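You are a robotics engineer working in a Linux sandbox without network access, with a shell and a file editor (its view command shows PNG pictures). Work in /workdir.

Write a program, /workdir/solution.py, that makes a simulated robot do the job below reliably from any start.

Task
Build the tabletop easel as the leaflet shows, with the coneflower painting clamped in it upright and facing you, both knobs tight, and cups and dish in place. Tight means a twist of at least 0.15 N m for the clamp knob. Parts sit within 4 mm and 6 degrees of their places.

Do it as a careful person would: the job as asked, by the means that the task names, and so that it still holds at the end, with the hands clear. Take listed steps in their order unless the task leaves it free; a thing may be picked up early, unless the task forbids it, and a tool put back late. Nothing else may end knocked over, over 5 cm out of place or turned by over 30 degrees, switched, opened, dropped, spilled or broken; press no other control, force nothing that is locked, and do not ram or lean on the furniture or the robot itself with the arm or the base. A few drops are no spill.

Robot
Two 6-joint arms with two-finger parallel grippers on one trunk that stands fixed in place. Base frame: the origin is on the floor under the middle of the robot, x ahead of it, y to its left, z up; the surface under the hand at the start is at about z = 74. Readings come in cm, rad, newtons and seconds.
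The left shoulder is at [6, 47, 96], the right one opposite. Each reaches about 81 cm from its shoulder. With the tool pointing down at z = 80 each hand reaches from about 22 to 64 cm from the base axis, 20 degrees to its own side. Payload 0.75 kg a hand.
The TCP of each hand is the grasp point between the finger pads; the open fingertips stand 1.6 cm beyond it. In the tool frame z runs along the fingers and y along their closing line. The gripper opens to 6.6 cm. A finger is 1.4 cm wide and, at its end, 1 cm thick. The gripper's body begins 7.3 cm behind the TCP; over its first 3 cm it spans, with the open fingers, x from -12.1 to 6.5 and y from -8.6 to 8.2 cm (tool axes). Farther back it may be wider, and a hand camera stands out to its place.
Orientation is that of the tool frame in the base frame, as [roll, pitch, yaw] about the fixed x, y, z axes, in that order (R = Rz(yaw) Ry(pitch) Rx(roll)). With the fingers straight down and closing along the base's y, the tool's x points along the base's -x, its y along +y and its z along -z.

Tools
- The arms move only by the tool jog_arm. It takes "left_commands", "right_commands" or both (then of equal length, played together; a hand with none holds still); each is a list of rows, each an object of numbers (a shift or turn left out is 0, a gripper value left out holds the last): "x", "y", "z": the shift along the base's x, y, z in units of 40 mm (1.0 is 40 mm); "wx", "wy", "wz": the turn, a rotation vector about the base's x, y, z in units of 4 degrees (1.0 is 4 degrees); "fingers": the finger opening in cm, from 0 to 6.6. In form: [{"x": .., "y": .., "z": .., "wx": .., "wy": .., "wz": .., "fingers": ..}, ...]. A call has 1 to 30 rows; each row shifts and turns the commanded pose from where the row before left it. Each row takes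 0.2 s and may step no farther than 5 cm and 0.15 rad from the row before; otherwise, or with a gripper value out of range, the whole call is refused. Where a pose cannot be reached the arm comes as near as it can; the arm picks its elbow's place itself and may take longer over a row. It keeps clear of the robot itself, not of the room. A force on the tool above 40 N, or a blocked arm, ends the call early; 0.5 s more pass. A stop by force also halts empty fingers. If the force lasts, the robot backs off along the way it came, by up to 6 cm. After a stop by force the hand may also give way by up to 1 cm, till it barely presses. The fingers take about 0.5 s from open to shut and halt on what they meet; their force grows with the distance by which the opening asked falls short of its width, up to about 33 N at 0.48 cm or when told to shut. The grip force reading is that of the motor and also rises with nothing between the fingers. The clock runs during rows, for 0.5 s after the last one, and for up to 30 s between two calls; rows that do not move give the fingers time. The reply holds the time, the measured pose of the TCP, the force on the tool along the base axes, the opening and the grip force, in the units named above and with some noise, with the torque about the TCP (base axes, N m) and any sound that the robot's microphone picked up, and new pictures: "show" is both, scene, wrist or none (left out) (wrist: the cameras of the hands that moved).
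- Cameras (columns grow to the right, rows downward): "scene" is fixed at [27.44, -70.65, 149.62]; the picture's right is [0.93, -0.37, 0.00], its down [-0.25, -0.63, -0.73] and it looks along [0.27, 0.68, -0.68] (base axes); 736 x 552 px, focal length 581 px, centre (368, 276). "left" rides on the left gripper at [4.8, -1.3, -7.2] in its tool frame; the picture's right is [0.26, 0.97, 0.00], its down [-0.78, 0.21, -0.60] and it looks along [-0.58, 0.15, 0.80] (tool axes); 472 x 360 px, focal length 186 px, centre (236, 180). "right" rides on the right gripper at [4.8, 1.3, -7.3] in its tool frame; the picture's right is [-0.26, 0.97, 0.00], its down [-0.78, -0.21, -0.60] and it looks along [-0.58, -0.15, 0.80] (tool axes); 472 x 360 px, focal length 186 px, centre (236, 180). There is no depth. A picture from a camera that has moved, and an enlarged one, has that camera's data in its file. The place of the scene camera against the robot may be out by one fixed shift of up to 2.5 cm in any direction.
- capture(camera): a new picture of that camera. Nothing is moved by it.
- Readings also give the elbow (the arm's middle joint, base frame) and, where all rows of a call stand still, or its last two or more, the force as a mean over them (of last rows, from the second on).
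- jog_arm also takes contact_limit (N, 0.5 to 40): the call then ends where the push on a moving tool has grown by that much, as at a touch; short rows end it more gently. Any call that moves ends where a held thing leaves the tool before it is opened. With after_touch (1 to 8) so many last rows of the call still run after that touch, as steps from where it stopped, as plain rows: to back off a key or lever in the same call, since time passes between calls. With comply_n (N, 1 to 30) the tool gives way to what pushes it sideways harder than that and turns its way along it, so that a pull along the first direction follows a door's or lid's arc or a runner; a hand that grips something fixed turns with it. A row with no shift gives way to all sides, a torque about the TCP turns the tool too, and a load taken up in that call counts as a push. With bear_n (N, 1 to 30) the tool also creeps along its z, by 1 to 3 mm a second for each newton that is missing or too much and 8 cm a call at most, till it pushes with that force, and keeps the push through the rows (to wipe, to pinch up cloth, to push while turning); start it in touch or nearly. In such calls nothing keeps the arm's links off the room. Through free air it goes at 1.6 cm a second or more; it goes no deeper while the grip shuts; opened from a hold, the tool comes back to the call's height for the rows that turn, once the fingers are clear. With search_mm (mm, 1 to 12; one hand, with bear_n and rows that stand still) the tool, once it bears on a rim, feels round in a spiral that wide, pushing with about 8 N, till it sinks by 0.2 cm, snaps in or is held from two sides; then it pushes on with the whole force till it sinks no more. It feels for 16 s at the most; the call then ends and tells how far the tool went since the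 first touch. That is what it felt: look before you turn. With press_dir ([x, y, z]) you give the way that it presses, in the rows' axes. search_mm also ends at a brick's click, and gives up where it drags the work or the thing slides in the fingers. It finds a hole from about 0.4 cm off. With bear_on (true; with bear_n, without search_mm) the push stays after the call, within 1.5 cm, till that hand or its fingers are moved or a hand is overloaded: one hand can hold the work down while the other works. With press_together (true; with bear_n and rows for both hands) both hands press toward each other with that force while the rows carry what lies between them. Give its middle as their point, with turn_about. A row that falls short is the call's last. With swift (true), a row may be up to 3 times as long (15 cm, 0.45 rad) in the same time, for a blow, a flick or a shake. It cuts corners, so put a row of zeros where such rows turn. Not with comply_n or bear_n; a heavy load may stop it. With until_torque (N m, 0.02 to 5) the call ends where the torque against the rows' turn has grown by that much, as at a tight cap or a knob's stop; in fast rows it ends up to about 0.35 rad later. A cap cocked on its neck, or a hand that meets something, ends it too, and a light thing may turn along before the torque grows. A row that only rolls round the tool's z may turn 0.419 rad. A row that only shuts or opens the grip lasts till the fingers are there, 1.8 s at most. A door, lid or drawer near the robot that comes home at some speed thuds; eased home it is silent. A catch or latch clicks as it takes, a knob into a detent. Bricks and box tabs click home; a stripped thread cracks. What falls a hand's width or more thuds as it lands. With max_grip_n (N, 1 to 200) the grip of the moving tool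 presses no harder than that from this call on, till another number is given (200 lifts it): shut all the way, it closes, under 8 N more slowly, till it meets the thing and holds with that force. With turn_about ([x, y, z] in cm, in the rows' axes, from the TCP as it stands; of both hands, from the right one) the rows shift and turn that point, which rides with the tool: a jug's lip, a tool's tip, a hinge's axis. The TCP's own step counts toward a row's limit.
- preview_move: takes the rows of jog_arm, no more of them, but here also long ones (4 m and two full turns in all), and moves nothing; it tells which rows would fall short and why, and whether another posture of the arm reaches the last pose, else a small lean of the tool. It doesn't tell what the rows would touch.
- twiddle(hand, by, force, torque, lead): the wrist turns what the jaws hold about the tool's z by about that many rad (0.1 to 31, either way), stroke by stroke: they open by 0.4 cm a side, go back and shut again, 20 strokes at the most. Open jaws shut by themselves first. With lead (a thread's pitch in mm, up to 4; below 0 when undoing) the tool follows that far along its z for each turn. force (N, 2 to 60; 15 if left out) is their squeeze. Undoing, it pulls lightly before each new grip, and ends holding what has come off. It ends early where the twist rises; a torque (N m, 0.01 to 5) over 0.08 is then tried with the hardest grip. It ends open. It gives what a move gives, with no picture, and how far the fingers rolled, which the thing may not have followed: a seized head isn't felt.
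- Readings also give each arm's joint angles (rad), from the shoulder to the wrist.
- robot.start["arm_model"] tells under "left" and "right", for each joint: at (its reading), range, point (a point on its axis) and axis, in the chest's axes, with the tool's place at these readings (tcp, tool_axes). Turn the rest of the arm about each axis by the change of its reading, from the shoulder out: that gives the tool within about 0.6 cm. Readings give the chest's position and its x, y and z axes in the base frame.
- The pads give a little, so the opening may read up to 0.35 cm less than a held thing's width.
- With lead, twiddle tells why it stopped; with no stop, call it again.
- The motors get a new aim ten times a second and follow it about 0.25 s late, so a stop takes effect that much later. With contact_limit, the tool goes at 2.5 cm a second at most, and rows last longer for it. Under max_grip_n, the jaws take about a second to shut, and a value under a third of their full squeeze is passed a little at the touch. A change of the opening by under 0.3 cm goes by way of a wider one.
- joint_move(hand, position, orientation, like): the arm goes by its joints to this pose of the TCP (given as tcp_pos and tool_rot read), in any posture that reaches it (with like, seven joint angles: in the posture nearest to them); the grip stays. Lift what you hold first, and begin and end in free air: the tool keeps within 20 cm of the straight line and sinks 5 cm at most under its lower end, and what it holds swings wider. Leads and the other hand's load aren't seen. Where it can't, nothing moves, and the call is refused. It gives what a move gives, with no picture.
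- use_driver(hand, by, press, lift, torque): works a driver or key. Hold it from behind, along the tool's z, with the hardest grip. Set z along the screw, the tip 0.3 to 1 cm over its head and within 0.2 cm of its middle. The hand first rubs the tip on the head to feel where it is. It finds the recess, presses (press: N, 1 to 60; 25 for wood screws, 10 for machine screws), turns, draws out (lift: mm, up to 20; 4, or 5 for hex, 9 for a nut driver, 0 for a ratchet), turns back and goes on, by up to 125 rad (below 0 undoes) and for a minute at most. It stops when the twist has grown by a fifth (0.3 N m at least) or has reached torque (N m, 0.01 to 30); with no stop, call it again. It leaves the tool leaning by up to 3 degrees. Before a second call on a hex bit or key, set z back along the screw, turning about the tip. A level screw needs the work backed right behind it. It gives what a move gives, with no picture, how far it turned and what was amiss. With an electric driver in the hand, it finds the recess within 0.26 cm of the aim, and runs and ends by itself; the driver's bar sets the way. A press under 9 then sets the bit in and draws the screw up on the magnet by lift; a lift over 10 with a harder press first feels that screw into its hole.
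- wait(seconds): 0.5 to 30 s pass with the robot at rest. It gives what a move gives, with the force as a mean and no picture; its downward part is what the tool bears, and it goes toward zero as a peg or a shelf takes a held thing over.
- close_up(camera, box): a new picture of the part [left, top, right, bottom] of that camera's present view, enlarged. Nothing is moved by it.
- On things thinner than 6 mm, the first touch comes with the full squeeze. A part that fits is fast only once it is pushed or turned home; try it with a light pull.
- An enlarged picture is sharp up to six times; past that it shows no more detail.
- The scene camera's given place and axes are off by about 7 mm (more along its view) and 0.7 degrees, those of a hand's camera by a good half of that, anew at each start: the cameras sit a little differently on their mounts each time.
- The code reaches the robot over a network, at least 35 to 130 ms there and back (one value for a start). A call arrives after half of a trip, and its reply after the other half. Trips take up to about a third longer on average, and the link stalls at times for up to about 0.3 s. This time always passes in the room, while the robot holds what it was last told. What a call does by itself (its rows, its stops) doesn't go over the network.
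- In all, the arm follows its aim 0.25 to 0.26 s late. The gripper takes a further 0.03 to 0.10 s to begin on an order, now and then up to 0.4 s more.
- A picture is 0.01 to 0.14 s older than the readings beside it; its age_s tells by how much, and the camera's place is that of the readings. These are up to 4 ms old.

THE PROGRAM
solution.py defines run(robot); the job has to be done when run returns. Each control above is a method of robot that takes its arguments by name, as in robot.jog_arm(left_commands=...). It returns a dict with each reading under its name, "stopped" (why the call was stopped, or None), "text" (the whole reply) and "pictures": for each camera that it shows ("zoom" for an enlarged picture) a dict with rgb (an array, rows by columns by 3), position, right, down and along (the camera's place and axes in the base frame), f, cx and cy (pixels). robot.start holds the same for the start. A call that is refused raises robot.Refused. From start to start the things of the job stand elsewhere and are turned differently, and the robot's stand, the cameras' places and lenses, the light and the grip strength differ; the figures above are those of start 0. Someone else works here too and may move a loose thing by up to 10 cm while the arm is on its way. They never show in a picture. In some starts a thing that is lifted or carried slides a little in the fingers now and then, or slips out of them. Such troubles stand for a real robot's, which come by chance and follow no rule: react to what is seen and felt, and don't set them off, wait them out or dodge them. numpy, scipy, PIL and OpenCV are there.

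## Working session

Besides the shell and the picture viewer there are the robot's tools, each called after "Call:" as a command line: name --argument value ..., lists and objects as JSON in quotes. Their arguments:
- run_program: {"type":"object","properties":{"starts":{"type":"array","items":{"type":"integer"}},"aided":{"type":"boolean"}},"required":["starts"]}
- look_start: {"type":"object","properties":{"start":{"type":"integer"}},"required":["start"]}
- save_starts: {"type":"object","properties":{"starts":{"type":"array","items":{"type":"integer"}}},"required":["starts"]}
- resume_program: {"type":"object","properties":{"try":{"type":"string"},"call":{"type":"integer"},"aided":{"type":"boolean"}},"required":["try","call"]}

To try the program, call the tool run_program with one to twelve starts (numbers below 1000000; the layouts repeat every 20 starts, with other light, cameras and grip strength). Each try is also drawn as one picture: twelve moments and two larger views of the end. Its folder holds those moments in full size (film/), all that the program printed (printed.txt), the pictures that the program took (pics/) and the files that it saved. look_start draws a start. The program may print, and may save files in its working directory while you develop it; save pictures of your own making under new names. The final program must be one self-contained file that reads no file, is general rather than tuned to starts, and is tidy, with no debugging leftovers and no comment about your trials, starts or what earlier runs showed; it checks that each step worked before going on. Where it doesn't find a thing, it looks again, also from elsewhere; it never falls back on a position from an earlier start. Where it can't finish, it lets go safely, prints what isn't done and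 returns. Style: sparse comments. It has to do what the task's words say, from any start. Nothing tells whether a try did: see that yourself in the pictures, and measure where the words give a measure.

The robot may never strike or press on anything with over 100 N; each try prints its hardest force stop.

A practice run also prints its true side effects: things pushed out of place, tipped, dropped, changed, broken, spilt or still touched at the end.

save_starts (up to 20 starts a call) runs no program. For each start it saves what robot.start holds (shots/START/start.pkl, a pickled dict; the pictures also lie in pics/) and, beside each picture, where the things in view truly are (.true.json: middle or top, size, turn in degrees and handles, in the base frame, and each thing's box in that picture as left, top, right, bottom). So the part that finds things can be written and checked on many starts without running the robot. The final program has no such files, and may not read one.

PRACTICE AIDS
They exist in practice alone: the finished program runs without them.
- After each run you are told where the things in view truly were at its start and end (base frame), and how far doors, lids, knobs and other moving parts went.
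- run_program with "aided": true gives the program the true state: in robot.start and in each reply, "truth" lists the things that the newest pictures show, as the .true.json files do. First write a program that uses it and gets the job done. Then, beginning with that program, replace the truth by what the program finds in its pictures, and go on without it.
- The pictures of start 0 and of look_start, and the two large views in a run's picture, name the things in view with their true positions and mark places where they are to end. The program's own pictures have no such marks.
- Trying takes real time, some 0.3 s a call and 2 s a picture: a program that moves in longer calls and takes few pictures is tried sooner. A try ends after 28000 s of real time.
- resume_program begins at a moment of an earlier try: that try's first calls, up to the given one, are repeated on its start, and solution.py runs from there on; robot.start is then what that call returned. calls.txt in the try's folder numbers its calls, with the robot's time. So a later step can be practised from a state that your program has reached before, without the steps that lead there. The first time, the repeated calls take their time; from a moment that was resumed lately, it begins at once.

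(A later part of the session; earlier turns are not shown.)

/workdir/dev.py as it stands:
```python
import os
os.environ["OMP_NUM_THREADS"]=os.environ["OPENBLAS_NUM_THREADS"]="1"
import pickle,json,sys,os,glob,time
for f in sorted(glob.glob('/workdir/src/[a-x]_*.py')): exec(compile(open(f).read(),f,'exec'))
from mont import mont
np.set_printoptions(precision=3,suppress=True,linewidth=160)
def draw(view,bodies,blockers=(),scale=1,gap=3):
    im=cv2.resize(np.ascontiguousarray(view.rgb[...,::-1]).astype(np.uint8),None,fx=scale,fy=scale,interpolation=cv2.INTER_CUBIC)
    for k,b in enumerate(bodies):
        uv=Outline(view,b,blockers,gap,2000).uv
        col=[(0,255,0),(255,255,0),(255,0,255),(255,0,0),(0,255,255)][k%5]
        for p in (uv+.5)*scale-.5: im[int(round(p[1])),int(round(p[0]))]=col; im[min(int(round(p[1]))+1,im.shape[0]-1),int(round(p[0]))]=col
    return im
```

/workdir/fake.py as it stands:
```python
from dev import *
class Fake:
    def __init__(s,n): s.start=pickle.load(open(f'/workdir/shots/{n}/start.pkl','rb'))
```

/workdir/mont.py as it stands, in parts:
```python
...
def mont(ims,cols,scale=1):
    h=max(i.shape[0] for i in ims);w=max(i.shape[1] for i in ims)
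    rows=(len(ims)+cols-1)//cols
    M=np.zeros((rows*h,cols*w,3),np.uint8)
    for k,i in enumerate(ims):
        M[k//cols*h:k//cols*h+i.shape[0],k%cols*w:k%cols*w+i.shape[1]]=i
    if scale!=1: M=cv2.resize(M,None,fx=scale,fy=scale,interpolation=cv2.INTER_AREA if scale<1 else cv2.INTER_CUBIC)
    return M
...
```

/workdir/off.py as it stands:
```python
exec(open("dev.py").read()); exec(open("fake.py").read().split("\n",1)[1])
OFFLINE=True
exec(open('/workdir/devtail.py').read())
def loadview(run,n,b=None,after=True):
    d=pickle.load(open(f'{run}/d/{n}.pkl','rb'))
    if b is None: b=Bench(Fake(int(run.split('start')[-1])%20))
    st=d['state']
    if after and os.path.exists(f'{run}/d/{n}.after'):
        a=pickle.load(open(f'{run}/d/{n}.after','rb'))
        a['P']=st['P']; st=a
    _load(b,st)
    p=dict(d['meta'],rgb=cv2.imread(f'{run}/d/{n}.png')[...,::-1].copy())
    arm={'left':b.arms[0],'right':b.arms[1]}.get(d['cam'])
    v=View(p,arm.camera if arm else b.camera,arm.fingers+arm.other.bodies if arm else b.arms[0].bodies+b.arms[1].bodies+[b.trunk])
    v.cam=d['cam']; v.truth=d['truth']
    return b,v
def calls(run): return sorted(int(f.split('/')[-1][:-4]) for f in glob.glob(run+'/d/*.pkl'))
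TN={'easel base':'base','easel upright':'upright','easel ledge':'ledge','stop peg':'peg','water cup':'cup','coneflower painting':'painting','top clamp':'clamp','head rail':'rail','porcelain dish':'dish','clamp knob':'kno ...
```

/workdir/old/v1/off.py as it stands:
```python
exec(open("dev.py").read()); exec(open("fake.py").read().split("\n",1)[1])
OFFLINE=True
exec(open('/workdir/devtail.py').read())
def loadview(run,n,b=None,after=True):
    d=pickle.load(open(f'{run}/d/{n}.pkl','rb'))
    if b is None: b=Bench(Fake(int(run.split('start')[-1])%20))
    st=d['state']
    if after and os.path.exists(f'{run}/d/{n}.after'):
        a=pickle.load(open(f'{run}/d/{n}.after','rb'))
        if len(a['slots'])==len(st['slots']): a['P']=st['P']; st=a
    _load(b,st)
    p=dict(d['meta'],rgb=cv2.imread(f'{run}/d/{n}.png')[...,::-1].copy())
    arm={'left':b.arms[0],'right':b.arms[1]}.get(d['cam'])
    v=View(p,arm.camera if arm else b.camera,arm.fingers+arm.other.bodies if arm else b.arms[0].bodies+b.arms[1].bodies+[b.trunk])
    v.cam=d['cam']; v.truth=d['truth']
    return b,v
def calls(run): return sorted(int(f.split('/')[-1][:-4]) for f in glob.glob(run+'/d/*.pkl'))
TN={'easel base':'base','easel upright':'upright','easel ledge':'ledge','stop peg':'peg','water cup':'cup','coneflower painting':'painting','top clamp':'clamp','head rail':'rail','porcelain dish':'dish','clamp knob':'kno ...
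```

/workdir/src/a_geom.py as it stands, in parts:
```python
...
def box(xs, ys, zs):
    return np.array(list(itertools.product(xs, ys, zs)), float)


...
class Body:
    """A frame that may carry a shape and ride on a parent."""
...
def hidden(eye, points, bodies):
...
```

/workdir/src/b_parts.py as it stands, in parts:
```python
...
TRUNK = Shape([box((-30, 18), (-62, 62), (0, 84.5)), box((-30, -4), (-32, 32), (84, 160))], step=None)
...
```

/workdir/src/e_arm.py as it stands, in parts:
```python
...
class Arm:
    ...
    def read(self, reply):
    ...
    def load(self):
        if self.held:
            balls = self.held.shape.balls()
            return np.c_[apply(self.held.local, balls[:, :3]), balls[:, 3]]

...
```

```bash
cd /workdir; cat > t35.py <<'E'
import pickle,glob,numpy as np
np.set_printoptions(precision=0,suppress=True)
for f in sorted(glob.glob('shots/*/start.pkl'),key=lambda f:int(f.split('/')[1])):
    p=pickle.load(open(f,'rb'))['pictures']['scene']; print(f.split('/')[1],np.array(p['position']),round(p['f']),end=' | ')
print()
for f in sorted(glob.glob('runs/02[45]*/ck_seen.pkl')):
    p=pickle.load(open(f,'rb'))['pictures']['scene']; print(f.split('/')[1],np.array(p['position']),round(p['f']),end=' | ')
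E
python t35.py; ls shots; ls runs/025_start38/d | sort -n | head -5
```

```text
0 [ 27. -71. 150.] 581 | 1 [ 17.  46. 170.] 580 | 2 [ -1. -55. 193.] 758 | 3 [-18. -80. 222.] 758 | 4 [  2. -72. 187.] 737 | 5 [-13. -53. 196.] 749 | 6 [  6.  39. 218.] 758 | 7 [-18. -82. 221.] 758 | 8 [  1. -77. 181.] 739 | 9 [-33. -62. 225.] 758 | 10 [ 16. -98. 157.] 758 | 11 [  4. -67. 197.] 754 | 12 [ 16. -91. 174.] 758 | 13 [ 29. -16. 184.] 547 | 14 [-11. -60. 193.] 758 | 15 [-24. -91. 189.] 758 | 16 [  6. -50. 165.] 553 | 17 [ 11.   7. 213.] 758 | 18 [ 19.  28. 182.] 573 | 19 [-16. -94. 204.] 758 | 
024_start1 [ 17.  46. 170.] 580 | 024_start14 [-11. -60. 193.] 758 | 024_start17 [ 11.   7. 213.] 758 | 024_start18 [ 19.  28. 182.] 573 | 024_start19 [-16. -94. 204.] 758 | 024_start21 [-32. -98. 211.] 758 | 024_start28 [ -9. -92. 157.] 758 | 024_start34 [ -0. -89. 173.] 758 | 024_start37 [ 12.  28. 212.] 758 | 024_start8 [  1. -77. 181.] 739 | 025_start1 [ 17.  46. 170.] 580 | 025_start14 [-11. -60. 193.] 758 | 025_start17 [ 11.   7. 213.] 758 | 025_start18 [ 19.  28. 182.] 573 | 025_start19 [-16. -94. 204.] 758 | 025_start21 [-32. -98. 211.] 758 | 025_start28 [ -9. -92. 157.] 758 | 025_start38 [-16. -37. 141.] 757 | 025_start39 [ 18.  40. 180.] 588 | 025_start8 [  1. -77. 181.] 739 | 0
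1
10
11
12
13
14
15
16
17
18
19
2
3
4
5
6
7
8
9
4.after
4.pkl
4.png
6.after
6.pkl
```

Call:
save_starts --starts '[200,201,202,203,204,205,206,207,208,209,210,211,212,213,214,215,216,217,218,38]'

```text
shots/200: start.pkl, pics/000_scene.true.json, pics/000_right.true.json, pics/000_left.true.json
shots/201: start.pkl, pics/000_scene.true.json, pics/000_right.true.json, pics/000_left.true.json
shots/202: start.pkl, pics/000_scene.true.json, pics/000_right.true.json, pics/000_left.true.json
shots/203: start.pkl, pics/000_scene.true.json, pics/000_right.true.json, pics/000_left.true.json
shots/204: start.pkl, pics/000_scene.true.json, pics/000_right.true.json, pics/000_left.true.json
shots/205: start.pkl, pics/000_scene.true.json, pics/000_right.true.json, pics/000_left.true.json
shots/206: start.pkl, pics/000_scene.true.json, pics/000_right.true.json, pics/000_left.true.json
shots/207: start.pkl, pics/000_scene.true.json, pics/000_right.true.json, pics/000_left.true.json
shots/208: start.pkl, pics/000_scene.true.json, pics/000_right.true.json, pics/000_left.true.json
shots/209: start.pkl, pics/000_scene.true.json, pics/000_right.true.json, pics/000_left.true.json
shots/210: start.pkl, pics/000_scene.true.json, pics/000_right.true.json, pics/000_left.true.json
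shots/211: start.pkl, pics/000_scene.true.json, pics/000_right.true.json, pics/000_left.true.json
shots/212: start.pkl, pics/000_scene.true.json, pics/000_right.true.json, pics/000_left.true.json
shots/213: start.pkl, pics/000_scene.true.json, pics/000_right.true.json, pics/000_left.true.json
shots/214: start.pkl, pics/000_scene.true.json, pics/000_right.true.json, pics/000_left.true.json
shots/215: start.pkl, pics/000_scene.true.json, pics/000_right.true.json, pics/000_left.true.json
shots/216: start.pkl, pics/000_scene.true.json, pics/000_right.true.json, pics/000_left.true.json
shots/217: start.pkl, pics/000_scene.true.json, pics/000_right.true.json, pics/000_left.true.json
shots/218: start.pkl, pics/000_scene.true.json, pics/000_right.true.json, pics/000_left.true.json
shots/38: start.pkl, pics/000_scene.true.json, pics/000_right.true.json, pics/000_left.true.json
```

Call:
save_starts --starts '[220,221,222,223,224,225,226,227,228,229,230,231,232,233,234,235,236,237,238,239]'

```text
shots/220: start.pkl, pics/000_scene.true.json, pics/000_right.true.json, pics/000_left.true.json
shots/221: start.pkl, pics/000_scene.true.json, pics/000_right.true.json, pics/000_left.true.json
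shots/222: start.pkl, pics/000_scene.true.json, pics/000_right.true.json, pics/000_left.true.json
shots/223: start.pkl, pics/000_scene.true.json, pics/000_right.true.json, pics/000_left.true.json
shots/224: start.pkl, pics/000_scene.true.json, pics/000_right.true.json, pics/000_left.true.json
shots/225: start.pkl, pics/000_scene.true.json, pics/000_right.true.json, pics/000_left.true.json
shots/226: start.pkl, pics/000_scene.true.json, pics/000_right.true.json, pics/000_left.true.json
shots/227: start.pkl, pics/000_scene.true.json, pics/000_right.true.json, pics/000_left.true.json
shots/228: start.pkl, pics/000_scene.true.json, pics/000_right.true.json, pics/000_left.true.json
shots/229: start.pkl, pics/000_scene.true.json, pics/000_right.true.json, pics/000_left.true.json
shots/230: start.pkl, pics/000_scene.true.json, pics/000_right.true.json, pics/000_left.true.json
shots/231: start.pkl, pics/000_scene.true.json, pics/000_right.true.json, pics/000_left.true.json
shots/232: start.pkl, pics/000_scene.true.json, pics/000_right.true.json, pics/000_left.true.json
shots/233: start.pkl, pics/000_scene.true.json, pics/000_right.true.json, pics/000_left.true.json
shots/234: start.pkl, pics/000_scene.true.json, pics/000_right.true.json, pics/000_left.true.json
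shots/235: start.pkl, pics/000_scene.true.json, pics/000_right.true.json, pics/000_left.true.json
shots/236: start.pkl, pics/000_scene.true.json, pics/000_right.true.json, pics/000_left.true.json
shots/237: start.pkl, pics/000_scene.true.json, pics/000_right.true.json, pics/000_left.true.json
shots/238: start.pkl, pics/000_scene.true.json, pics/000_right.true.json, pics/000_left.true.json
shots/239: start.pkl, pics/000_scene.true.json, pics/000_right.true.json, pics/000_left.true.json
```

```bash
cd /workdir; cat > t35.py <<'E'
exec(open("off.py").read())
np.set_printoptions(precision=0,suppress=True)
rows=[]
for f in sorted(glob.glob('shots/*/start.pkl'),key=lambda f:int(f.split('/')[1])):
    p=pickle.load(open(f,'rb'))['pictures']['scene']; eye=np.array(p['position']); n=f.split('/')[1]
    P=box(np.arange(27,72,3),np.arange(-48,52,4),(75,95)); h=hidden(eye,P,[Body('t',TRUNK)]).mean()
    if int(n)>20: print(n,eye,'%.2f'%h,end=' | ')
    rows.append((h-eye[2]/1e4,n,p))
ims=[]
for h,n,p in sorted(rows,key=lambda r:-r[0])[:9]:
    im=np.asarray(p['rgb'])[...,::-1].copy(); cv2.putText(im,n+' '+str(np.array(p['position'])),(5,25),0,.8,(0,255,255),2); ims.append(im)
cv2.imwrite('v/a.png',mont(ims,3,.7))
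E
python t35.py
```

```text
38 [-16. -37. 141.] 0.58 | 200 [ 20. -82. 167.] 0.00 | 201 [ -7. -67. 163.] 0.00 | 202 [-17. -82. 220.] 0.00 | 203 [-24. -67. 227.] 0.00 | 204 [ -7. -76. 179.] 0.00 | 205 [ 11. -70. 141.] 0.00 | 206 [-15. -44. 197.] 0.00 | 207 [  2.  50. 216.] 0.00 | 208 [ 11. -43. 166.] 0.00 | 209 [-14. -87. 218.] 0.00 | 210 [  -1. -129.  177.] 0.00 | 211 [ 27.  35. 180.] 0.00 | 212 [ 18. -72. 138.] 0.00 | 213 [ 30.   2. 185.] 0.00 | 214 [-29. -93. 213.] 0.00 | 215 [-31. -93. 210.] 0.01 | 216 [  4.  -5. 219.] 0.00 | 217 [  5. -22. 165.] 0.00 | 218 [ 15. -31. 167.] 0.00 | 220 [  2. -64. 173.] 0.00 | 221 [ 14. -73. 150.] 0.00 | 222 [ 24. -22. 177.] 0.00 | 223 [ 22. -11. 181.] 0.00 | 224 [-14. -63. 186.] 0.00 | 225 [  8.  20. 219.] 0.00 | 226 [ -3. -54. 196.] 0.00 | 227 [  9.  31. 184.] 0.00 | 228 [ -9. -54. 194.] 0.00 | 229 [ 23.  28. 183.] 0.00 | 230 [ 20. -63. 146.] 0.00 | 231 [ 22. -21. 183.] 0.00 | 232 [  2. -64. 193.] 0.00 | 233 [ 19. -81. 189.] 0.00 | 234 [ -37. -102.  199.] 0.02 | 235 [ -31. -105.  171.] 0.00 | 236 [ 16. -19. 183.] 0.00 | 237 [  2. -65. 180.] 0.00 | 238 [-20. -61. 227.] 0.00 | 239 [-12. -86. 213.] 0.00 | 
```

View /workdir/v/a.png

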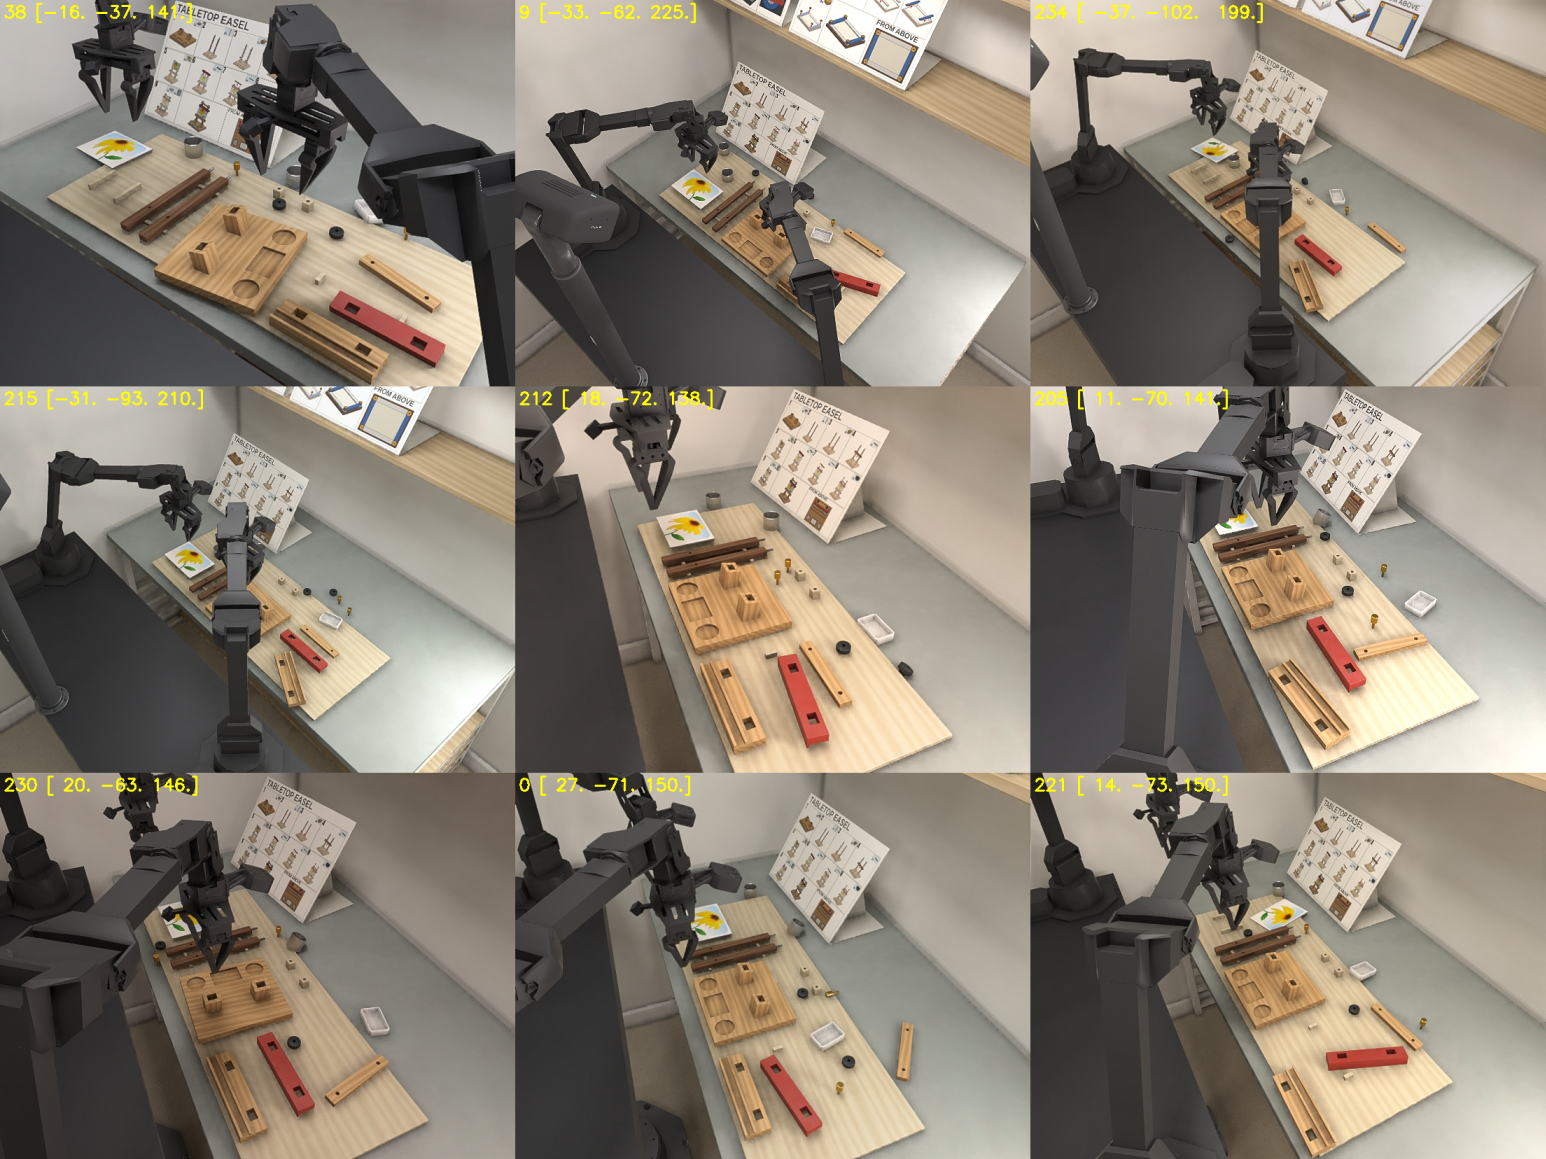

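```bash
cd /workdir; ls; wc src/*; cat build.sh; df -h /workdir | tail -1
```

```text
__pycache__
bak
build.sh
cal.pkl
dev.py
devtail.py
dims.py
ed.py
exp1.py
exp2.py
exp3.py
exp4.py
exp5.py
exp6.py
exp7.py
exp_cal.py
fake.py
lg.sh
lg2.sh
mock.py
mont.py
off.py
old
pics
runs
shots
show.py
solution.py
src
start0
t1.py
t10.py
t11.py
t12.py
t13.py
t2.py
t20.py
t21.py
t22.py
t23.py
t24.py
t25.py
t26.py
t27.py
t28.py
t29.py
t3.py
t30.py
t31.py
t32.py
t33.py
t34.py
t35.py
t4.py
t5.py
t6.py
t7.py
t8.py
t9.py
v
   352   1732  13539 src/a_geom.py
    95    778   5653 src/b_parts.py
   223   1600  12233 src/c_vision.py
   182   1387  11510 src/d_find.py
   323   2130  16921 src/e_arm.py
   266   1561  13955 src/f_bench.py
   778   5330  43520 src/g_handling.py
   451   2402  22947 src/h_build.py
    11     54    405 src/x_run.py
  2681  16974 140683 total
#!/bin/bash
# build.sh            -> final solution ; build.sh main.py [extra line] -> dev build
cd /workdir
if [ -z "$1" ]; then cat src/[a-x]_*.py | grep -v "#DEV" > solution.py; else
{ echo 'import os as _o; _o.environ["OMP_NUM_THREADS"]=_o.environ["OPENBLAS_NUM_THREADS"]="1"'; cat src/[a-x]_*.py devtail.py; echo "$2"; cat $1; } > solution.py; fi
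python -m py_compile solution.py
[ctx8] x_run.py recreated; bak/ has src backups; mock.py RUN = kinematic smoke test (no vision). exp7.py = painting pick experiment
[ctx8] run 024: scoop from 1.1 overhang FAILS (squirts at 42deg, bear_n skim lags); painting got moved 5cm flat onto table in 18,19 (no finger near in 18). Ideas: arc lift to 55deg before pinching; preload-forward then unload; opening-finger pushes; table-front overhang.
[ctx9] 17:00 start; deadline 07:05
/dev/vda        252G  4.1G   78G   5% /
```

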